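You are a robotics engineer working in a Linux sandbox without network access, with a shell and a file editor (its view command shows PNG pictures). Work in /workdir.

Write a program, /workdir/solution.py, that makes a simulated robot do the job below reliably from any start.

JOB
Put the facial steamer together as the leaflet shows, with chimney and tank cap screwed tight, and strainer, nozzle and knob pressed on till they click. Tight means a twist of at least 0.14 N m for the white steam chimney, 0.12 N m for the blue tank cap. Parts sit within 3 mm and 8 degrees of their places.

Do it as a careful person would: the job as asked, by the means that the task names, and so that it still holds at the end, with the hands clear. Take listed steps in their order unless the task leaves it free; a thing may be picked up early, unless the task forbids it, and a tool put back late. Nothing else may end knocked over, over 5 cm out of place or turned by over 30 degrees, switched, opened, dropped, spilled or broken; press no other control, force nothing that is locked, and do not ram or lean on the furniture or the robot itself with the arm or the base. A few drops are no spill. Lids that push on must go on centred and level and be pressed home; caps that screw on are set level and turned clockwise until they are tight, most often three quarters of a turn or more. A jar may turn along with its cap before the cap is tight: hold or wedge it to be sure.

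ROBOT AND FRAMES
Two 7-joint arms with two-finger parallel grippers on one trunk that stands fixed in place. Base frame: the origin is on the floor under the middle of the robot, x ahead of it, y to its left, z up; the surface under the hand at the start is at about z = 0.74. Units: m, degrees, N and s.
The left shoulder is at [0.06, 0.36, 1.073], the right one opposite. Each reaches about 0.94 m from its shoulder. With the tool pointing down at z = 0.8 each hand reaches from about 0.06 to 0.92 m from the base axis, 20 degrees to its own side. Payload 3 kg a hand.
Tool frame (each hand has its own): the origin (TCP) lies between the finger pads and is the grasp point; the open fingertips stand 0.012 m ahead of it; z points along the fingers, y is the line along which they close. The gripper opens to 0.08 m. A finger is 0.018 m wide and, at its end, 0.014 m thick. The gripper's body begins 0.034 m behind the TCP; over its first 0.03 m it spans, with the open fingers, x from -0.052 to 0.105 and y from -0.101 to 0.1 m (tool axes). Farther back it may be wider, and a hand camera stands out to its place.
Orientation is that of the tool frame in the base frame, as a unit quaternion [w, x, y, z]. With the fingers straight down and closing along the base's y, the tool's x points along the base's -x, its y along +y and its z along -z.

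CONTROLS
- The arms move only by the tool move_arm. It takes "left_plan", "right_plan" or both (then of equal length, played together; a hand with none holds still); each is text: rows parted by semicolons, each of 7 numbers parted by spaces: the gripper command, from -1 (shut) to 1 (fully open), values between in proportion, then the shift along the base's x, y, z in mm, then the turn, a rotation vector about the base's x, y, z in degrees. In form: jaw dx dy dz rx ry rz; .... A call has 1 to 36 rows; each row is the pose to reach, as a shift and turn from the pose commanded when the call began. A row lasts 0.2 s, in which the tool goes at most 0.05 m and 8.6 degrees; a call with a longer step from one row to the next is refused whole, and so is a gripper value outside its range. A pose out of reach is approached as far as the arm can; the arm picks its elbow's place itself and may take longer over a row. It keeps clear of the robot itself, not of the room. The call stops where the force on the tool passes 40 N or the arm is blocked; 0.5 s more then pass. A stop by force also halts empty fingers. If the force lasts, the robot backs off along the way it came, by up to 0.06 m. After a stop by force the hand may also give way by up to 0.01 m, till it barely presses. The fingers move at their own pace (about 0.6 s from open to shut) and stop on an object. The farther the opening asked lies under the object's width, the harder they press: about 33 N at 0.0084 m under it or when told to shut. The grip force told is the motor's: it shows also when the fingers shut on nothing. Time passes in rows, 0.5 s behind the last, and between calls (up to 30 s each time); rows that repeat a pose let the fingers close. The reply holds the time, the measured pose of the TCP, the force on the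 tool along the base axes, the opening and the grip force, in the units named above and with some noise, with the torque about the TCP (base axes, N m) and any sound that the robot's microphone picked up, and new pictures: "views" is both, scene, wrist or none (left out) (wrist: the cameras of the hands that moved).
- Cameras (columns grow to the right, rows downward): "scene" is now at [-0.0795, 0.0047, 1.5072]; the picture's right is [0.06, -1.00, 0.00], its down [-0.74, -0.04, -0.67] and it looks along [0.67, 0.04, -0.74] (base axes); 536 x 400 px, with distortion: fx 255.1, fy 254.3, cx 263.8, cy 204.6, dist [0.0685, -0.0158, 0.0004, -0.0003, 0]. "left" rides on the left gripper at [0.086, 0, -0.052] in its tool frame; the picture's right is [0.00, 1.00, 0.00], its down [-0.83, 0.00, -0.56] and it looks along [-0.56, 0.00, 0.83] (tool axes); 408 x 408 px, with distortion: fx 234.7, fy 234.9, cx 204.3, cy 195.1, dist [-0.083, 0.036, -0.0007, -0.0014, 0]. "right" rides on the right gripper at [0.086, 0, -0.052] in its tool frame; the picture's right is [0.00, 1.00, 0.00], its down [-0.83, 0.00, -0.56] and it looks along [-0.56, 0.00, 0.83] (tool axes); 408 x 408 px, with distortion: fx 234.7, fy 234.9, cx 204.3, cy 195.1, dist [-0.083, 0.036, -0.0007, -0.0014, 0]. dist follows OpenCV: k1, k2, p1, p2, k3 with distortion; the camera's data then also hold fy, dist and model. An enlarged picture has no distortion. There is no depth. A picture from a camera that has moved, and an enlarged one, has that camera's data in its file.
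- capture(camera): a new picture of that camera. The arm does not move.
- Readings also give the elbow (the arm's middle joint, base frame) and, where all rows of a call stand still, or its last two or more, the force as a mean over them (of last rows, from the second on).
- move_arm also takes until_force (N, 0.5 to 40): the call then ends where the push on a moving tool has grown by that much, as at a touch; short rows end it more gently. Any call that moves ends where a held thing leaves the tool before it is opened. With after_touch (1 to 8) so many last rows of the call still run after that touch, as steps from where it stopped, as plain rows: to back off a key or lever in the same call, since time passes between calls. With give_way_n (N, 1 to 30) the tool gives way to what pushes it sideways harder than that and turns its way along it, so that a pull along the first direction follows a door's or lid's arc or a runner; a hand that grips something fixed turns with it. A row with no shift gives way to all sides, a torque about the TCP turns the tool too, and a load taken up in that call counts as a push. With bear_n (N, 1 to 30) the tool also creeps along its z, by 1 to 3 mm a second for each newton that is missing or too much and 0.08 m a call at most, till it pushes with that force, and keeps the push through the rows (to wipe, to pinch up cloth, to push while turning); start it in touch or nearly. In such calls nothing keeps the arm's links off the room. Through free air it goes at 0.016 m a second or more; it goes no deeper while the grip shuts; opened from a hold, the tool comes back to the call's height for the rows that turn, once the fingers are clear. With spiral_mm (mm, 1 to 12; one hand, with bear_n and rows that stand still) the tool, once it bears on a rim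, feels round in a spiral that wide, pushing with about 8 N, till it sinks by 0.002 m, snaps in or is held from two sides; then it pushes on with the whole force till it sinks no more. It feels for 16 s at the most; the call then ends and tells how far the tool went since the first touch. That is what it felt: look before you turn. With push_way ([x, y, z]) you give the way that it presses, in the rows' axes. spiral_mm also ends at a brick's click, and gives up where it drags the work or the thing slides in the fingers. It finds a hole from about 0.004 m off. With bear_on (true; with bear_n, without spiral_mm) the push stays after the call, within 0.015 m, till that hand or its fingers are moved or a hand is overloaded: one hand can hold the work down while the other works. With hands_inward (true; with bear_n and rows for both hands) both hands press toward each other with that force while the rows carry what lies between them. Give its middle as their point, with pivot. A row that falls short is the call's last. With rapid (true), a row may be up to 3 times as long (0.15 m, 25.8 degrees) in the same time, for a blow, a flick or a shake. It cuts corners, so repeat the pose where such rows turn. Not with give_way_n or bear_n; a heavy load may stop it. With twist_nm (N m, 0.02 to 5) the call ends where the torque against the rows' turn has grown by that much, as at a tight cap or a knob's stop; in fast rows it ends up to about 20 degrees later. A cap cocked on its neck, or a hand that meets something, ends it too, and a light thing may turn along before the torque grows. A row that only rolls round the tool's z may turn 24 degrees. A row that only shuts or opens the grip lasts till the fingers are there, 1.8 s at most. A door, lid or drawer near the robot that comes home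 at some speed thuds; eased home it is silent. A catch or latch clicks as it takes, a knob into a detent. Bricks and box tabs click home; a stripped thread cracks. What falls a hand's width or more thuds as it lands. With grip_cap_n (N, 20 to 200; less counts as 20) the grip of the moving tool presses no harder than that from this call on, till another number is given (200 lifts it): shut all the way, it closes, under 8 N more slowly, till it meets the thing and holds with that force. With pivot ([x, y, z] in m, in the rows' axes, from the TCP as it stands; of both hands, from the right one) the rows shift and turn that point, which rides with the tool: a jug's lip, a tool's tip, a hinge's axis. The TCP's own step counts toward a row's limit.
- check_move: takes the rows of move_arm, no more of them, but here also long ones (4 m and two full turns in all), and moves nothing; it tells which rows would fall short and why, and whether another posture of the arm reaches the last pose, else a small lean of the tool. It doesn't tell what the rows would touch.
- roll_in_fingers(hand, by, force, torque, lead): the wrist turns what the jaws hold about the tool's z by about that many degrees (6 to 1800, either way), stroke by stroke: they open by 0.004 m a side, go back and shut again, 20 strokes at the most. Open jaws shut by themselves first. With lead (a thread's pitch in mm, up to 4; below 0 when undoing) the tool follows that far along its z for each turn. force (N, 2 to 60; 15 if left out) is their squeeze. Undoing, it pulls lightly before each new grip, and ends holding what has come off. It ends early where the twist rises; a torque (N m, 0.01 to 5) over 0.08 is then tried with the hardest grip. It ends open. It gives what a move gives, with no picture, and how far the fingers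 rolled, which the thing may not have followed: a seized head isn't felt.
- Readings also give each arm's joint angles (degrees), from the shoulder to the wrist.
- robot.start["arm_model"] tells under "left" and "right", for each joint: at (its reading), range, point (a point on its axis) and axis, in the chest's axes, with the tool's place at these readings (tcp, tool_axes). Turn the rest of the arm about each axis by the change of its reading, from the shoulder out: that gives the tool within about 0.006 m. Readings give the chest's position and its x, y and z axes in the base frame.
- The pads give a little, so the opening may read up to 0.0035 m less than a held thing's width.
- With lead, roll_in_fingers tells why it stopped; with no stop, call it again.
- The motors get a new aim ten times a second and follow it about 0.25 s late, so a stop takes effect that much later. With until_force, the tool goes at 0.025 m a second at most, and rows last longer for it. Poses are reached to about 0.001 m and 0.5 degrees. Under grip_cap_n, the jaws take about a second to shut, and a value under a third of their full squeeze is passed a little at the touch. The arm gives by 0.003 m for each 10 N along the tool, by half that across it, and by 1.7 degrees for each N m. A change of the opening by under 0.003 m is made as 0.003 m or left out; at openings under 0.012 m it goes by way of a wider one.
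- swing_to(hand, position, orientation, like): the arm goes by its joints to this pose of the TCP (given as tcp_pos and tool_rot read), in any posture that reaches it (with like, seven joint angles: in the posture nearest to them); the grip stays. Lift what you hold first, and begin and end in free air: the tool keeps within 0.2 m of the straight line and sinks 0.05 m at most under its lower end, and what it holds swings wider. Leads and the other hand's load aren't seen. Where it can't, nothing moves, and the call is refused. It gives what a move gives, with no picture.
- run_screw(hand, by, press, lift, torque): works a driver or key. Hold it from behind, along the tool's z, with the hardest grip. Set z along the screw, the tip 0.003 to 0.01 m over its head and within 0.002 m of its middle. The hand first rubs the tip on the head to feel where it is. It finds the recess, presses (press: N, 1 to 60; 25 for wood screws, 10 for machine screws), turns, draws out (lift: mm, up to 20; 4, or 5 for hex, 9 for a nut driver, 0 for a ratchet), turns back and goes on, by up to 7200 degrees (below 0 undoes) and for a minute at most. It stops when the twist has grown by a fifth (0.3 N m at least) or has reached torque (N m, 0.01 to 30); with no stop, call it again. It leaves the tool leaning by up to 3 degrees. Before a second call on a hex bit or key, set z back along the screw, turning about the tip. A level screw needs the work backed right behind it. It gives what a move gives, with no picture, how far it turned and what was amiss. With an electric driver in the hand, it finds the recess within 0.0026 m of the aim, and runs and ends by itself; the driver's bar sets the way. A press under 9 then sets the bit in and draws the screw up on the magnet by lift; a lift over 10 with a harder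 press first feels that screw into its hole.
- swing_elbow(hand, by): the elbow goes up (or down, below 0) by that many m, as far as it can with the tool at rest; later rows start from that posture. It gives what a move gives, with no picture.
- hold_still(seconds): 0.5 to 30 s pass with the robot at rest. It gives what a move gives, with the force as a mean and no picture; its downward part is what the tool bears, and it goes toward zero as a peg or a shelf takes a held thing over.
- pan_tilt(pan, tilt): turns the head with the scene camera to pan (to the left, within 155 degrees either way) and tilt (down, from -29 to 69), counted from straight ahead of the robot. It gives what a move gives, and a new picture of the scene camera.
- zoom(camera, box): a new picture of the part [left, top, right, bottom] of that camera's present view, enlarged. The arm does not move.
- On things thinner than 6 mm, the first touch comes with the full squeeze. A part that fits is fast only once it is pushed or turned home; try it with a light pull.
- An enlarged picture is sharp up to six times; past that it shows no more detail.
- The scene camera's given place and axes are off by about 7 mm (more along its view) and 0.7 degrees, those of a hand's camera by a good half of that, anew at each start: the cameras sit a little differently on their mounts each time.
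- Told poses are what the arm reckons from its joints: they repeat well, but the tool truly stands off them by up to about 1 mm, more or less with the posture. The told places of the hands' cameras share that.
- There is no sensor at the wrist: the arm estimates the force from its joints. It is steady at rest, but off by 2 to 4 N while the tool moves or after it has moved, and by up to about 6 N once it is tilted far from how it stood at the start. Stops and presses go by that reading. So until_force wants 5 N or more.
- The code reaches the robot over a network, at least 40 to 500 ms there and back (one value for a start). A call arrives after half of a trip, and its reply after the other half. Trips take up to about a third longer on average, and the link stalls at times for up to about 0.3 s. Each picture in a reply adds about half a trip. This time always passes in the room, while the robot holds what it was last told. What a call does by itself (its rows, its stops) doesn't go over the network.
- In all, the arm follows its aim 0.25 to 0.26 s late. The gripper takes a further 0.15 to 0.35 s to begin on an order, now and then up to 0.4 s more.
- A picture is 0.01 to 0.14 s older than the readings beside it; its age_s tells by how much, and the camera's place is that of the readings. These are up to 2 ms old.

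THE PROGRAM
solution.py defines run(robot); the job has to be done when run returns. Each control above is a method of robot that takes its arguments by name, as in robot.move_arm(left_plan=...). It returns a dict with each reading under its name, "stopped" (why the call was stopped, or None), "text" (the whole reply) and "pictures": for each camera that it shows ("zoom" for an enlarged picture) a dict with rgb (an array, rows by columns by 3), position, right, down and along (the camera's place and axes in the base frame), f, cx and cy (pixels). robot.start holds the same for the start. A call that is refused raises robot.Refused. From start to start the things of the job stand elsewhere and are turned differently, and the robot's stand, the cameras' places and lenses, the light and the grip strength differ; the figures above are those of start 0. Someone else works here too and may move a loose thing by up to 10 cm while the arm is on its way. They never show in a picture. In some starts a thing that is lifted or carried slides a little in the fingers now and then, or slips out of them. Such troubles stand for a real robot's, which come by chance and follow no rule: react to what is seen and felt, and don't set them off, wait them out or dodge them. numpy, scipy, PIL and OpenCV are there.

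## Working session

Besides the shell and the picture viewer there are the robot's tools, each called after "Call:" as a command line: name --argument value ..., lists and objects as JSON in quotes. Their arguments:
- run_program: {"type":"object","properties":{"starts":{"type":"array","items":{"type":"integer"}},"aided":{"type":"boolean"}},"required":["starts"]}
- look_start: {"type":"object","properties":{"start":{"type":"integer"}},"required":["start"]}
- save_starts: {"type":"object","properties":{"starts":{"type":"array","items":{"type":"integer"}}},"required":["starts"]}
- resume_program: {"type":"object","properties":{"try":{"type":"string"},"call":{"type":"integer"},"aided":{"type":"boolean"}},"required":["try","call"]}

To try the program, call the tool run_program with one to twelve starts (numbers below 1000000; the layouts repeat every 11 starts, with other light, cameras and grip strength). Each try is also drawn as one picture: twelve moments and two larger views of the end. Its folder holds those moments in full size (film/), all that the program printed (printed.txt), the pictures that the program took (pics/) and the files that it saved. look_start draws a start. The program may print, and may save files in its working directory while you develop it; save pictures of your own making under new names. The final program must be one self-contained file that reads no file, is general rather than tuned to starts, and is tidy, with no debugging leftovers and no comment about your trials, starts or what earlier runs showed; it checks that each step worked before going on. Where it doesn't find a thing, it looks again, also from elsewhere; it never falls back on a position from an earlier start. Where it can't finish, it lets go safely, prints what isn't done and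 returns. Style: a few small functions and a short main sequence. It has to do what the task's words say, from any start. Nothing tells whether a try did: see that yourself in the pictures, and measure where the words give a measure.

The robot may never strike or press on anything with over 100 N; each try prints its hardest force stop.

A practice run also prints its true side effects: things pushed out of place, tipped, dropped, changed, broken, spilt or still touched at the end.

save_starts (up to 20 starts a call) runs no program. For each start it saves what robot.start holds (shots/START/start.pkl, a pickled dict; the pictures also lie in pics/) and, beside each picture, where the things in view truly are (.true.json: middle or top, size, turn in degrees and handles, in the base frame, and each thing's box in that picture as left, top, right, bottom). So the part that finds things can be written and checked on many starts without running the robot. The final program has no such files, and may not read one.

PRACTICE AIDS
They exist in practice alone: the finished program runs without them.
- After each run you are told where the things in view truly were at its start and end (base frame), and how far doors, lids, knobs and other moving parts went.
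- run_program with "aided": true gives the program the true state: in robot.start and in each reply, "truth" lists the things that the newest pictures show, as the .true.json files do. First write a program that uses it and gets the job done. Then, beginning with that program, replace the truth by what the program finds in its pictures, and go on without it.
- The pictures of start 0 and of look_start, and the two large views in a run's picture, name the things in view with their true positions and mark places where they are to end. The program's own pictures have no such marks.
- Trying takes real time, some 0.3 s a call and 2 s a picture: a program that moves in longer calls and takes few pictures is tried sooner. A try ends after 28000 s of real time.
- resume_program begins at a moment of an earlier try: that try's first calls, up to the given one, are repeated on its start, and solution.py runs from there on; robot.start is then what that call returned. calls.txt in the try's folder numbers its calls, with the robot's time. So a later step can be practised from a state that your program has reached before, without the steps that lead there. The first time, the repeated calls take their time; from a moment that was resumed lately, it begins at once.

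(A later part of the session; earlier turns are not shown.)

View /workdir/pics/m.png

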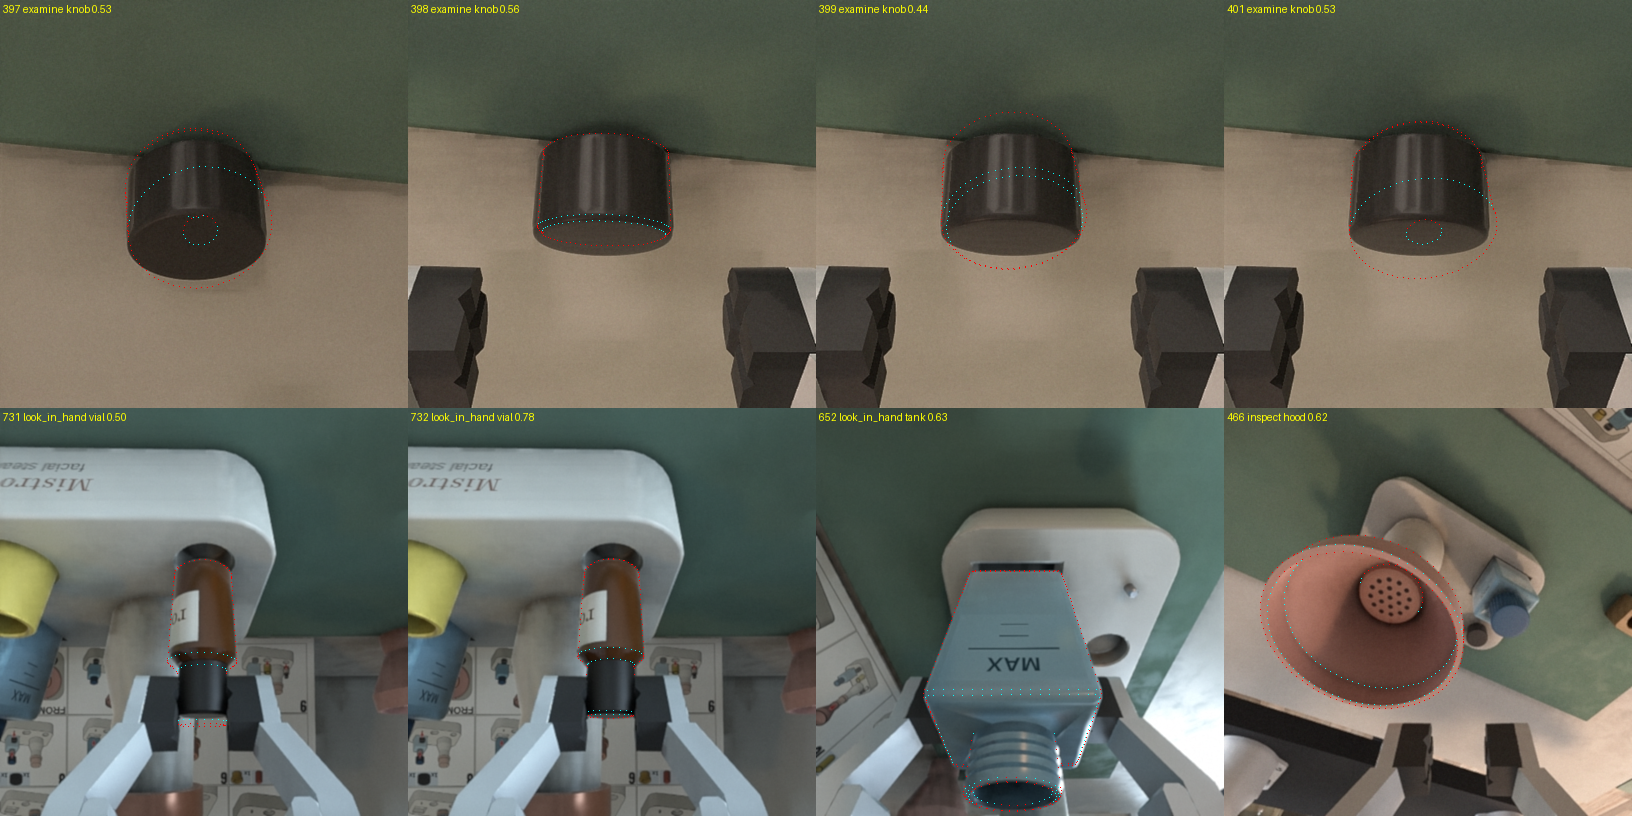

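```bash
cd /workdir && ls src dev runs && cat build.sh && wc -l src/*.py && cat src/a_*.py src/b_*.py
```

```text
dev:
a.txt
b.txt
b1.pkl
b1.py
b2.py
b2a.txt
bundle.py
cal.pkl
cal0.pkl
cal2.py
common.py
data.py
data2.py
ed.py
exp1.py
exp2.py
exp3.py
feat.py
fing.pkl
fitbase.py
geo0.py
lay.py
ov.py
poses.pkl
shapes0.py
show.py
sum.sh
t.py
t1.py
t2.py
t3.py
t4.py
t5.py
tp.py
tp2.py
trace.py
truth.py
ts.py
ts2.py

runs:
002_start0
003_start0
004_start0
005_start0
005_start2
005_start4
006_start0
006_start1
006_start10
006_start2
006_start3
006_start4
006_start5
006_start6
006_start7
006_start8
006_start9
007_start5
008_start0
008_start4
009_start0
010_start4
011_start14
012_start11
012_start12
012_start13
012_start15
012_start16
012_start17
012_start18
012_start19
012_start20
012_start21
013_start22
014_start23
014_start24
014_start25
014_start26
015_start27
015_start28
015_start29
015_start30

src:
a_geometry.py
b_models.py
c_vision.py
d_search.py
e_arm.py
f_plan.py
g_bench.py
h_travel.py
i_find.py
j_handle.py
#!/bin/bash
cd /workdir; cat src/[a-z]_*.py "$@" > solution.py; python3 -m py_compile solution.py
  249 src/a_geometry.py
  110 src/b_models.py
  111 src/c_vision.py
  111 src/d_search.py
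  129 src/e_arm.py
  240 src/f_plan.py
   48 src/g_bench.py
   44 src/h_travel.py
  143 src/i_find.py
  251 src/j_handle.py
 1436 total
"""Assembles the facial steamer in the order of its leaflet.

Every part is found by matching its outline in the hand cameras' pictures, picked with a grasp that
is planned clear of its neighbours, stood up or handed over where needed, and fitted by feel.
Lengths are in mm, angles in degrees, poses are 4x4 matrices.
"""
import re
from copy import copy
from dataclasses import dataclass
from functools import cached_property, lru_cache
from itertools import combinations

import cv2
import numpy as np
from scipy.ndimage import maximum_filter1d
from scipy.spatial.transform import Rotation


# ---------------------------------------------------------------- poses

inverse = np.linalg.inv


def frame(rotation, place=(0, 0, 0)):
    pose = np.eye(4)
    pose[:3, :3], pose[:3, 3] = rotation, place
    return pose


def shift(x, y, z):
    return frame(np.eye(3), (x, y, z))


def turn(x=0, y=0, z=0):
    return frame(cv2.Rodrigues(np.radians([x, y, z], dtype=float))[0])


def nudge(step):
    """The pose for three shifts and a rotation vector."""
    return shift(*step[:3]) @ turn(*step[3:6])


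def grid(*steps):
    """Every point with one coordinate from each of the sequences."""
    return np.stack(np.meshgrid(*steps, indexing="ij"), -1).reshape(-1, len(steps))


def carry(pose, points):
    """Points taken through a pose, or through each of a stack of poses."""
    return np.atleast_2d(points) @ np.swapaxes(pose[..., :3, :3], -1, -2) + pose[..., None, :3, 3]


def length(vectors):
    return np.sqrt(np.einsum("...i,...i", vectors, vectors))


def unit(vectors):
    return vectors / (length(vectors)[..., None] + 1e-9)


def tilt_of(pose):
    """Angle between a pose's z axis and the vertical."""
    return np.degrees(np.arccos(np.clip(pose[..., 2, 2], -1, 1)))


def bearing(vector):
    return np.degrees(np.arctan2(vector[1], vector[0]))


def levelled(pose):
    return shift(*pose[:3, 3]) @ turn(z=bearing(pose[:, 0]))


def apart(one, other):
    """How far two poses differ, a degree counting as half a millimetre."""
    step = inverse(one) @ other
    return max(length(step[:3, 3]), np.degrees(Rotation.from_matrix(step[:3, :3]).magnitude()) / 2)


def between(here, there, pace, turning):
    """Poses along the straight line to another, no farther apart than the pace and the turning."""
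    way = (there - here)[:3, 3]
    twist = Rotation.from_matrix(here[:3, :3].T @ there[:3, :3]).as_rotvec(degrees=True)
    count = int(max(length(way) / pace, length(twist) / turning)) + 1
    return [shift(*way * share) @ here @ turn(*twist * share) for share in np.arange(1, count + 1) / count]


DOWN = turn(y=180)
SPINS = np.array([turn(z=angle) for angle in range(360)])


# ---------------------------------------------------------------- shapes

class Piece:
    """A profile of (radius, height) points swept round a rectangle, or round a point."""

    def __init__(self, profile, at=(0, 0, 0), core=(0, 0), hollow=False):
        self.profile = np.array(profile, float)
        self.at, self.core, self.hollow = np.array(at, float), np.array(core, float), hollow

    @cached_property
    def field(self):
        """A table of signed distances from the profile, with its origin and its cell size."""
        low, high = self.profile.min(0) - 12, self.profile.max(0) + 12
        cell = max(high - low) / 240
        radii, heights = (np.arange(a, b, cell) for a, b in zip(low, high))
        spots = grid(radii, heights)
        outline = np.where(self.profile * (1, 0) + (0, 1) == 0, -1e3, self.profile)
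        gap, inside = np.inf, False
        for a, b in zip(outline, np.roll(outline, -1, 0)):
            along = np.clip((spots - a) @ (b - a) / ((b - a) @ (b - a) + 1e-9), 0, 1)
            gap = np.minimum(gap, length(spots - a - along[:, None] * (b - a)))
            if a[1] != b[1]:
                crossing = a[0] + (spots[:, 1] - a[1]) * (b[0] - a[0]) / (b[1] - a[1])
                inside ^= ((a[1] > spots[:, 1]) != (b[1] > spots[:, 1])) & (spots[:, 0] < crossing)
        return np.where(inside, -gap, gap).astype(np.float32).reshape(len(radii), -1), low, cell

    def moved(self, way):
        piece = copy(self)
        piece.at = self.at + way
        return piece

    def distance(self, points):
        table, low, cell = self.field
        x, y = (np.maximum(abs(points[..., i] - self.at[i]) - self.core[i], 0) for i in (0, 1))
        row, column = (np.sqrt(x * x + y * y) - low[0]) / cell, (points[..., 2] - self.at[2] - low[1]) / cell
        i, j = np.minimum(row, len(table) - 1), np.clip(column, 0, table.shape[1] - 1)
        return table[(i + .5).astype(int), (j + .5).astype(int)] + cell * np.maximum(row - i, abs(column - j))

    def skin(self, spacing):
        """Points all over the surface."""
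        def steps(a, b):
            return np.linspace(a, b, int(np.ceil(np.max(np.abs(b - a)) / spacing)) + 1)
        outline = np.unique(np.vstack([steps(*pair) for pair in zip(self.profile, self.profile[1:])]), axis=0)
        faces = grid(*(steps(-half, half) for half in self.core), self.profile[self.profile[:, 0] == 0, 1])
        return np.vstack([faces + self.at] + [self.loop(r, z, spacing)[0] for r, z in outline if r > 0])

    def loop(self, radius, height, spacing):
        """Points and directions along the line that one profile point sweeps."""
        count = 4 * int(np.ceil(np.pi * radius / 2 / spacing))
        angle = (np.arange(count) + .5) * 2 * np.pi / count
        outward = np.c_[np.cos(angle), np.sin(angle)]
        places, normals = [np.sign(outward) * self.core + radius * outward], [outward]
        for normal in np.array([(1, 0), (0, 1), (-1, 0), (0, -1)]):
            half = self.core @ abs(normal[::-1])
            steps = np.arange(spacing / 2 - half, half, spacing)[:, None]
            places.append(normal * (self.core + radius) + steps * normal[::-1])
            normals.append(normal + 0 * steps)
        places, normals = np.vstack(places), np.vstack(normals)
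        level = np.zeros(len(places))
        return np.c_[places, level + height] + self.at, np.c_[-normals[:, 1], normals[:, 0], level]

    def limbs(self, eye, spacing):
        """Points and directions along the lines where the curved walls turn away from the eye."""
        corners = {(x * self.core[0], y * self.core[1]) for x in (-1, 1) for y in (-1, 1)}
        for (r0, z0), (r1, z1) in zip(self.profile, self.profile[1:]):
            if z1 - z0 < max(2, spacing / 2) or self.hollow:
                continue
            for corner in corners:
                seen = eye - self.at - (*corner, 0)
                cosine = (r0 + (r1 - r0) / (z1 - z0) * (seen[2] - z0)) / (np.hypot(*seen[:2]) + 1e-9)
                for side in (-1, 1) if abs(cosine) < 1 else ():
                    angle = np.arctan2(seen[1], seen[0]) + side * np.arccos(cosine)
                    outward = np.array([np.cos(angle), np.sin(angle)])
                    if min(outward * corner) >= 0:
                        a, b = np.r_[corner + r0 * outward, z0], np.r_[corner + r1 * outward, z1]
                        count = int(np.ceil(length(b - a) / spacing))
                        steps = (np.arange(count)[:, None] + .5) / count
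                        yield a + steps * (b - a) + self.at, unit(b - a) + 0 * steps

    def edges(self, eye, spacing):
        sides = unit(np.diff(self.profile, axis=0, prepend=self.profile[-1:], append=self.profile[:1]))
        sharp = (sides[:-1] * sides[1:]).sum(1) < .9
        loops = [self.loop(r, z, spacing) for r, z in self.profile[sharp] if r > 0]
        return loops + list(self.limbs(eye, spacing))


class Solid:
    """Pieces joined, with the hollow ones cut out."""

    def __init__(self, *pieces):
        self.pieces = pieces
        full = [p for p in pieces if not p.hollow]
        self.low = np.min([p.at + np.r_[-p.core - p.profile[:, 0].max(), p.profile[:, 1].min()] for p in full], 0)
        self.high = np.max([p.at + np.r_[p.core + p.profile[:, 0].max(), p.profile[:, 1].max()] for p in full], 0)
        self.middle, self.reach = (self.low + self.high) / 2, length(self.high - self.low) / 2
        self.round = not any(piece.core.any() for piece in pieces)

    def distance(self, points):
        gap = np.inf
        for piece in self.pieces:
            gap = np.maximum(gap, -piece.distance(points)) if piece.hollow else np.minimum(gap, piece.distance(points))
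        return gap

    def hides(self, points, eye, margin=-.3):
        """For each point, whether this solid stands between it and the eye."""
        way = unit(eye - points)
        faces = (np.array([self.low - 2, self.high + 2])[:, None] - points) / (way + 1e-9)
        enter, leave = np.maximum(faces.min(0).max(1), .8), faces.max(0).min(1)
        hidden, live = np.zeros(len(points), bool), np.flatnonzero(enter < leave)
        while len(live):
            gaps = self.distance(points[live, None] + (enter[live, None] + (0, 1.5, 3))[..., None] * way[live, None])
            hidden[live] = gaps.min(1) < margin
            enter[live] += 3 + np.maximum(.8 * gaps[:, -1], 1.5)
            live = live[~hidden[live] & (enter[live] < leave[live])]
        return hidden

    def edges(self, eye, spacing, within=None):
        """Points, directions and weights along the edges that the eye sees; outlines weigh most."""
        points, ways = map(np.vstack, zip(*(line for piece in self.pieces for line in piece.edges(eye, spacing))))
        seen = (abs(self.distance(points)) < .6) & (within(points) if within else True)
        seen[seen] = ~self.hides(points[seen], eye)
        points, ways = points[seen], ways[seen]
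        outline = self.distance(points + 2.5 * unit(points - eye)) > -.25
        return points, ways, np.where(outline, 1, .4)

    @lru_cache(64)
    def skin(self, spacing):
        return np.vstack([piece.skin(spacing) for piece in self.pieces if not piece.hollow])

    @lru_cache(2000)
    def sketch(self, polar, azimuth):
        """A few edge points, their directions and a few face points, as seen from that direction."""
        eye = self.middle + (turn(z=azimuth) @ turn(y=polar))[:3, 2] * 12 * self.reach
        points, ways, weights = self.edges(eye, self.reach / 8)
        chosen = np.searchsorted(np.cumsum(weights), (np.arange(40) + .5) / 40 * weights.sum())
        faces = self.skin(self.reach / 4)
        faces = faces[~self.hides(faces, eye, .2)]
        inner = self.middle + .85 * (faces[np.linspace(0, len(faces) - 1, 16).astype(int)] - self.middle)
        return points[chosen], ways[chosen], inner


def box(x, y, z, corner=.5):
    """A block that spans the given ranges."""
    core = (x[1] - x[0]) / 2 - corner, (y[1] - y[0]) / 2 - corner
    return Piece([(0, z[0]), (corner, z[0]), (corner, z[1]), (0, z[1])], (np.mean(x), np.mean(y), 0), core)


def post(x, y, radius, top):
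    return Piece([(0, -2), (radius, -2), (radius, top), (0, top)], (x, y, 0))


def pocket(x, y, radius, floor, top=-1.1, core=0):
    profile = [(0, floor), (radius, floor), (radius, top), (radius + 3, top + 2), (0, top + 2)]
    return Piece(profile, (x, y, 0), (core, core), hollow=True)


def turned(*profile):
    return Solid(Piece(profile))


# ---------------------------------------------------------------- the steamer

# The base's frame lies in the middle of its top, x away from its label. Its faces are drawn at the foot
# of their chamfers, as that is where the edges show.
WELL, SQUARE, PIN, BIG_POCKET, SMALL_POCKET = (16, 47), (26, -58), (-43, -68), (-41, -12), (-43, 73)
BASE = Solid(Piece([(0, -45), (28, -45), (28, -1.1), (0, -1.1)], core=(41.9, 76.9)),
             post(*WELL, 27.2, 11.3), post(*PIN, 3, 8), pocket(*WELL, 22.6, -23, top=11.3),
             pocket(*SQUARE, 1, -18.3, core=24.5), pocket(*BIG_POCKET, 16.6, -13), pocket(*SMALL_POCKET, 12.5, -12))

# The board's frame is that of the base as it first stands.
TABLE_HEIGHT, TABLE_LEVEL = 740, -53
TABLE_SPAN = np.array([(-420, -660), (390, 660)])  # beyond its back and its sides there may be walls
BOARD = Solid(box((-145, 165), (-390, 390), (TABLE_LEVEL, -45), corner=2))
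BLOCK = Solid(box((50.3, 89.7), (-270.2, -230.8), (-45, -11), corner=2), pocket(70, -250.5, 11.4, -40, top=-11.5))

# The leaflet leans back behind the board; its printed panels help to tell where its edges are.
LEAFLET = Solid(box((0, 306), (-210, 210), (-1, 0)),
                *(box((9, 273), (y, y + 100.5), (0, .1)) for y in (-201, 100.5)))


@dataclass(eq=False)
class Part:
    """A loose part, drawn with its foot at the origin and its axis along z."""
    name: str
    solid: Solid
    colour: tuple       # logarithms of red / green, blue / green and brightness, against white
    seat: tuple         # where its foot belongs in the base's frame
    holds: tuple        # where the pads may close: height, width and distance from the axis
    guide: float = 0    # how far above its seat it is guided well enough to be let go
    lying: float = 90   # its tilt when it lies on its side
    fastening: str = ""
    twist: float = 0    # N m at which it is tight
    reversible: bool = False
    pose = None         # where it was last seen, while it is loose
    state = "loose"     # or "hemmed" in by what is to be mounted; then "seated", and "done" once it is fast
    clicked = False
    missed = False      # whether it once wasn't where it had seemed to be

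    @property
    def middle(self):
        return carry(self.pose, self.solid.middle)[0]

    @property
    def proud(self):
        """How far above its seat it comes to rest before it is fastened."""
        return {"screw": 4.3, "click": 1.5, "": 0}[self.fastening]


def make_parts():
    """The parts in the order of the leaflet."""
    tank = Solid(Piece([(0, 0), (2, 0), (3, 1), (3, 72.2), (2, 73.2), (0, 73.2)], core=(22, 22)),
                 Piece([(11, 72), (13.5, 72), (13.5, 88.4), (12.9, 89), (12, 89), (11, 88)]))
    return [
        Part("steel boiler cup", turned((0, 0), (21, 0), (22, 1), (22, 48.4), (19, 48.4), (19, 3.5), (0, 3.5)),
             (-.04, .04, -.7), (*WELL, -25), ((44, 44, 0), (34, 44, 0), (10, 44, 0)), guide=20),
        Part("blue scale filter", turned((0, 0), (16.8, 0), (17.8, 1), (17.8, 30), (7, 30), (7, 61.3), (6, 62.3), (0, 62.3)),
             (-.42, .36, -.8), (*WELL, -21.5), ((53, 14, 0), (12, 35.6, 0)), guide=15),
        Part("orange seal ring", turned((22.6, .6), (26.8, .6), (26.8, 7.3), (22.6, 7.3)),
             (.49, -.45, -.7), (*WELL, 12), ((7, 5, 24.4),), guide=12, lying=0, reversible=True),
        Part("white steam chimney", turned((27.4, 0), (31, 0), (31, 29), (21, 55), (21, 85.2), (18, 85.2), (18, 94.4),
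                                           (17.2, 95.2), (15.7, 95.2), (14.7, 94.2), (14.7, 55), (27.4, 28)),
             (0, 0, 0), (*WELL, .5), ((73, 42, 0), (14, 62, 0)), lying=100, fastening="screw", twist=.14),
        Part("gold aroma basket", turned((0, 0), (13.4, 0), (14.4, 1), (14.4, 18), (17.6, 18), (17.6, 26.1), (16.7, 27),
                                         (12.2, 27), (11, 25.8), (11, 3), (0, 3)),
             (.22, -.9, -1), (*WELL, 77.5), ((24.5, 35.2, 0), (22, 35.2, 0)), guide=10, lying=79),
        Part("red aroma stone", turned((0, 0), (8.2, 0), (10.2, 2), (10.2, 32.5), (8.2, 34.5), (0, 34.5)),
             (.46, -.11, -.6), (*WELL, 80.5), ((30, 20.4, 0), (25, 20.4, 0), (15, 20.4, 0)), guide=15, reversible=True),
        Part("pink steam nozzle", turned((18.4, 0), (26, 0), (26, 10), (21.8, 10), (21.8, 35.3), (20.8, 36.3), (0, 36.3),
                                         (0, 33), (18.4, 33)),
             (.29, -.14, -.5), (*WELL, 86), ((25, 43.6, 0),), lying=99, fastening="click"),
        Part("blue water tank", tank, (-.23, .13, -.2), (*SQUARE, -20.3), ((63, 50, 0),)),
        Part("grey tank strainer", turned((6.9, 0), (9.8, 0), (10.8, 1), (10.8, 26), (13.5, 26), (13.5, 33.3), (12.5, 34.3),
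                                          (8.9, 34.3), (6.9, 32.3)),
             (-.04, .06, -.55), (*SQUARE, 42.7), ((32.5, 27, 0), (29.5, 27, 0)), guide=12, lying=84, fastening="click"),
        Part("blue tank cap", turned((14.4, 0), (18, 0), (18, 26.2), (17, 27.2), (0, 27.2), (0, 24), (14.4, 24)),
             (-.47, .33, -.65), (*SQUARE, 56), ((18, 36, 0),), fastening="screw", twist=.12),
        Part("black steam knob", turned((3.4, 0), (14, 0), (14, 16.4), (13, 17.4), (0, 17.4), (0, 10), (3.4, 10)),
             (0, 0, -1.1), (*PIN, 0), ((10, 28, 0), (13, 28, 0)), fastening="click"),
        Part("yellow measuring cup", turned((0, 0), (15, 0), (16, 1), (16, 39.7), (15.2, 40.5), (13.7, 40.5), (12.9, 39.7),
                                            (12.9, 3), (0, 3)),
             (.05, -.52, -.35), (*BIG_POCKET, -12.3), ((31, 32, 0), (9, 32, 0)), guide=5),
        Part("rose oil vial", turned((0, 0), (11, 0), (12, 1), (12, 37), (8.4, 39.8), (8.4, 55.3), (7.4, 56.3), (0, 56.3)),
             (.03, -.03, -1.05), (*SMALL_POCKET, -14), ((50, 16.8, 0),), guide=5),
        Part("flared face hood", turned((22.6, 0), (25.6, 0), (25.6, 22), (52, 66), (52, 82), (48.9, 82), (48.9, 67), (22.6, 23)),
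             (.27, -.04, -.55), (*WELL, 96), ((75, 3.1, 50.5), (10, 51.2, 0)), guide=10, lying=68),
    ]


# ---------------------------------------------------------------- the gripper, in the tool's frame

FINGER = Solid(box((-9, 9), (-12, 6), (0, 13.5), corner=5), box((-9, 9), (-5, 6), (0, 13.5)),
               box((-10, 10), (6, 14), (5, 21)), box((-11, 11), (14, 34), (10, 27)))  # its z lies across the pad
SHUT_PADS = Solid(box((8.8, 9), (-8.27, 8.27), (-6, 9.3), corner=.1), box((-9, 9), (-6.9, 6.9), (-6, -5.8), corner=.1))
FINGER_COLOUR = (-.05, .06, .24)
PALM = Solid(box((-21, 21), (-102, 102), (-100, -34), corner=8))
FITTINGS = Solid(box((-52, -20), (-17, 17), (-100, -45)), box((62, 106), (-18, 18), (-90, -35)),
                 box((20, 62), (-18, 18), (-100, -45)), Piece([(0, -290), (50, -290), (50, -100), (33, -75)]))
CLEAR_SIGHT = turn(y=-22)[:3, 2]  # the camera's line of sight that passes ahead of the fingers
BODY = np.vstack([PALM.skin(10), FITTINGS.skin(10)])
WRIST = turned((0, -72), (40, -60), (66, -28), (72, 0), (0, 0)).skin(20)


def finger_places(opening):
    return [turn(z=side) @ shift(0, opening / 2, 0) @ turn(x=-90) for side in (0, 180)]


def fingers(opening):
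    return np.vstack([carry(place, FINGER.skin(4.5)) for place in finger_places(opening)])
```

```bash
cd /workdir && cat src/c_*.py src/d_*.py
```

```text
# ---------------------------------------------------------------- fitting outlines to pictures

CLEAR, SURE, LIKELY = .75, .6, .42  # shares of a thing's edges that are found in pictures
FAR_BLURS, NEAR_BLURS = (5, 4, 3, 2, 1.5, 1.2), (4, 3, 2, 1.5, 1, .7, .5)


class View:
    """A picture, with the pose of its camera and the things that may hide others in it."""

    def __init__(self, picture, mount_error=np.eye(4), white=0):
        self.rgb, self.focal = picture["rgb"], picture["f"]
        self.centre = np.array([picture["cx"], picture["cy"]])
        axes = Rotation.from_matrix(np.c_[picture["right"], picture["down"], picture["along"]]).as_matrix()
        self.told = frame(axes, np.array(picture["position"]) * 1000)
        self.camera, self.screens, self.white = self.told @ mount_error, [], white

    def shrunk(self, factor):
        small = copy(self)
        small.rgb = cv2.resize(self.rgb, None, fx=factor, fy=factor, interpolation=cv2.INTER_AREA)
        small.focal, small.centre = self.focal * factor, (self.centre + .5) * factor - .5
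        return small

    def smooth(self):
        return cv2.GaussianBlur(self.rgb.astype(np.float32), (0, 0), .8)

    def pixels(self, points, pose=np.eye(4)):
        """Where points of a thing at that pose show in the picture."""
        seen = carry(inverse(self.camera) @ pose, points)
        return seen[..., :2] / np.maximum(seen[..., 2:], 1) * self.focal + self.centre

    def shows(self, pixels, border=3):
        return ((pixels > border) & (pixels < np.array(self.rgb.shape[1::-1]) - 1 - border)).all(-1)

    def scale(self, place):
        """Pixels to a millimetre at that place."""
        return self.focal / max((place - self.camera[:3, 3]) @ self.camera[:3, 2], 1)

    def unhidden(self, points, others):
        """For each point, whether neither the fingers nor one of the other things stands in front of it."""
        seen = np.ones(len(points), bool)
        for solid, pose in [*self.screens, *others]:
            back = inverse(pose)
            seen[seen] = ~solid.hides(carry(back, points[seen]), (back @ self.camera)[:3, 3], .3)
        return seen

    def edges(self, solid, pose, others=()):
        """The solid's edge points that this picture shows, with their normals in it and weights."""
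        spacing = max(6 / self.scale(carry(pose, solid.middle)[0]), solid.reach / 50)
        points, ways, weights = solid.edges((inverse(pose) @ self.camera)[:3, 3], spacing,
                                            lambda points: self.shows(self.pixels(points, pose)))
        seen = self.unhidden(carry(pose, points), others)
        along = unit(self.pixels(points + .1 * ways, pose) - self.pixels(points, pose))
        return points[seen], along[seen, ::-1] * (1, -1), weights[seen]


def steps_across(image, pixels, normals, reach):
    """Offsets and strengths (0 to 1) of the colour steps along each point's normal."""
    offsets = np.arange(-reach - 2, reach + 3)
    line = pixels[:, None] + offsets[:, None] * normals[:, None]
    spots = [(line + side * normals[:, None, ::-1] * (1, -1)).astype(np.float32) for side in (-2, 0, 2)]
    colour = sum(cv2.remap(image, spot, None, cv2.INTER_LINEAR, borderMode=cv2.BORDER_REPLICATE) for spot in spots) / 3
    step = length(colour[:, 2:] - colour[:, :-2])
    before, here, after = step[:, :-2], step[:, 1:-1], step[:, 2:]
    peak = (here >= before) & (here > after)
    exact = offsets[2:-2] + peak * .5 * (before - after) / np.minimum(before - 2 * here + after, -1e-6)
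    faint = 3 + .03 * colour[:, 2:-2].mean(-1)
    return exact, peak * here ** 2 / (here ** 2 + faint ** 2)


def fit(solid, start, pivot, views, spread, blurs, others):
    """The pose that lays the solid's edges on the pictures', and the share of its edges found there.

    It may shift and turn about the pivot by about the spread; each blur is the slack (mm) of one round.
    """
    values, prior, share = np.zeros(6), np.diag(1 / (np.square(spread) + 1e-6)), 0
    images, rest = [view.smooth() for view in views], inverse(pivot) @ start
    for blur in blurs:
        pose, *probes = (pivot @ nudge(values + probe) @ rest for probe in .01 * np.eye(7, 6, -1))
        sights = []
        for view, image in zip(views, images):
            points, normals, weights = view.edges(solid, pose, others)
            if len(points) > 5:
                pixels = view.pixels(points, pose)
                slack = max(blur * view.scale(carry(pose, solid.middle)[0]), .8)
                slopes = ((view.pixels(points, np.array(probes)) - pixels) * normals).sum(-1).T / .01
                sights.append((slopes, weights, slack, *steps_across(image, pixels, normals, int(3 * slack))))
        step = np.zeros(6)
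        for _ in range(4):
            matrix, pull, found, total = prior.copy(), -prior @ values, 0, 1e-9
            for slopes, weights, slack, offsets, strengths in sights:
                belief = strengths * np.exp(-.5 * ((offsets - (slopes @ step)[:, None]) / slack) ** 2)
                trust = weights / (belief.sum(1) + .25) / slack ** 2
                matrix += slopes.T @ (slopes * (trust * belief.sum(1))[:, None])
                pull += slopes.T @ (trust * (belief * offsets).sum(1))
                found, total = found + weights @ belief.max(1), total + weights.sum()
            step, share = np.linalg.solve(matrix, pull), found / total
        values += step
    return pivot @ nudge(values) @ rest, share


def settle(solid, starts, views, spread, blurs, others=(), pivot=None, enough=1):
    """The best fit from any of the starts, or the first good enough; by default about level axes in the middle."""
    best = starts[0], 0
    for start in starts:
        about = shift(*carry(start, solid.middle)[0]) if pivot is None else pivot
        best = max(best, fit(solid, start, about, views, spread, blurs, others), key=lambda found: found[1])
        if best[1] > enough:
            break
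    return best


# ---------------------------------------------------------------- searching pictures

def sample(image, pixels, *layer):
    """The picture's values at these pixels, or at its rim for those beyond."""
    u, v = (np.clip(pixels[..., i] + .5, 0, image.shape[1 - i] - 1).astype(int) for i in (0, 1))
    return image[(v, u, *layer)]


def edge_maps(view):
    """For eight directions, how near each pixel is to an edge that runs that way."""
    image = view.smooth()
    across, down = (cv2.Sobel(image, cv2.CV_32F, *order, scale=.25) for order in ((1, 0), (0, 1)))
    xx, yy, xy = (across * across).sum(-1), (down * down).sum(-1), (across * down).sum(-1)
    strength, way = (xx + yy) / (xx + yy + (6 + .06 * image.mean(-1)) ** 2), np.arctan2(-2 * xy, yy - xx)
    maps = [cv2.GaussianBlur(cv2.dilate(strength * np.maximum(np.cos(way - step * np.pi / 4), 0) ** 2, np.ones((3, 3))),
                             (0, 0), 1.5) for step in range(8)]
    return np.stack(maps, -1)


def tints(rgb):
    """Logarithms of red / green, blue / green and brightness."""
    red, green, blue = np.moveaxis(np.log(rgb + np.float32(6)), -1, 0)
    return np.stack([red - green, blue - green, (red + green + blue) / 3], -1)


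def weight_map(view, others):
    """How much each pixel counts: little where it shows one of the other things."""
    weights = np.ones(view.rgb.shape[:2], np.float32)
    for solid, pose in [*view.screens, *others]:
        pixels = view.pixels(solid.skin(solid.reach / 4), pose)
        cv2.fillConvexPoly(weights, cv2.convexHull(pixels.clip(-5e3, 5e3).astype(np.int32)), .15)
    return weights


def colour_map(view, colour):
    """How much each pixel has that colour, from 0 to 1."""
    off, hue = tints(view.rgb) - np.float32(view.white + np.array(colour)), np.float32(colour[:2])
    paler = off[..., :2] @ hue / (hue @ hue + .1)
    error = (length(off[..., :2] - paler[..., None] * hue) / .09) ** 2 + (paler / .25) ** 2 + (off[..., 2] / .45) ** 2
    return 1 / (1 + error / 2)


def promise_map(edges, colours):
    """How much the surroundings of each pixel have the colour, and edges that run every way."""
    busy = cv2.blur(edges[..., :4] + edges[..., 4:], (45, 45))
    return np.sqrt(np.maximum(np.sort(busy, -1)[..., :2].mean(-1), 0)) * cv2.blur(colours, (35, 35))


def rough_scores(view, edges, colours, solid, poses):
    """How well a picture's edges and its colours match the solid at each pose."""
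    eye = unit(carry(inverse(poses), view.camera[:3, 3])[:, 0] - solid.middle)
    polar, azimuth = np.degrees(np.arccos(eye[:, 2])), bearing(eye.T)
    if solid.round:
        poses, azimuth = poses @ SPINS[azimuth.astype(int)], 0 * azimuth
    keys, scores = (polar / 12).round() * 100 + (azimuth / 15).round() % 24, np.zeros((len(poses), 2))
    for key in np.unique(keys):
        group = poses[keys == key]
        points, ways, faces = solid.sketch(key // 100 * 12, key % 100 * 15)
        pixels = view.pixels(points, group)
        way = (bearing((view.pixels(points + ways, group) - pixels).T).T / 22.5).round().astype(int)
        along, athwart = (sample(edges, pixels, (way + step) % 8).astype(np.float32) for step in (0, 4))
        closed = np.sqrt(along).mean(1) ** 2 - .4 * athwart.mean(1)
        scores[keys == key] = np.c_[closed, sample(colours, view.pixels(faces, group)).mean(1)]
    return scores


def best_views(views, solid, pose, others):
    """Up to three of the pictures that show the solid at that pose, the most central first."""
    def margin(view):
        pixel = view.pixels(place)[0]
        return min(*pixel, *(view.rgb.shape[1::-1] - pixel)) - .4 * solid.reach * view.scale(place[0])
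    place = carry(pose, solid.middle)
    showing = [view for view in views if margin(view) > 0 and view.unhidden(carry(pose, solid.skin(solid.reach)), others).mean() > .4]
    return sorted(showing, key=margin, reverse=True)[:3]


def search(solid, colour, views, ground, attitudes, others=(), breadth=500):
    """A few likely poses and their scores, for a solid that rests on the ground in one of the attitudes."""
    lattice, sights = ground.lattice(min(solid.reach / 6, 12)), []
    middles = lattice.reshape(-1, 3) + (0, 0, solid.middle[2] - solid.low[2])
    promise, count = np.zeros(len(middles)), np.full(len(middles), .2)
    for view in views:
        seen = view.shows(view.pixels(middles), 12) & ground.on_table(middles, 60)
        if seen.any():
            view = view.shrunk(min(26 / solid.reach / view.scale(np.median(middles[seen], 0)), 1))
            weights, pixels = weight_map(view, others), view.pixels(middles)
            maps, weights = (edge_maps(view), weights * colour_map(view, colour)), seen * sample(weights, pixels)
            promise += weights * sample(promise_map(*maps), pixels) ** .5
            count += weights
            sights.append((view, [layer.astype(np.float16) for layer in maps], weights.astype(np.float16)))
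    promise = (promise / count).reshape(lattice.shape[:2])
    chosen = np.argsort(-promise * (promise / (cv2.dilate(promise, np.ones((11, 11))) + 1e-9)) ** 4, None)[:breadth]
    poses = np.stack([ground.rest(solid, attitude, middles[chosen]) for attitude in attitudes], 1)
    scores = np.zeros((*poses.shape[:2], 2))
    for view, maps, weights in sights:
        seen = weights[chosen] > 0
        found = rough_scores(view, *maps, solid, poses[seen].reshape(-1, 4, 4))
        scores[seen] += weights[chosen[seen], None, None] * found.reshape(-1, len(attitudes), 2)
    return distinct(solid, poses.reshape(-1, 4, 4), (scores / count[chosen, None, None]).prod(-1).ravel())


def distinct(solid, poses, scores):
    """The five best poses that differ in place or attitude, with their scores."""
    middles = carry(poses, solid.middle)[:, 0]
    for _ in range(5):
        best = scores.argmax()
        yield poses[best], max(scores[best], 0)
        near = length(middles - middles[best]) < solid.reach * .7
        scores[near] *= np.where(poses[near, :3, 2] @ poses[best, :3, 2] > .8, 0, .8)
```

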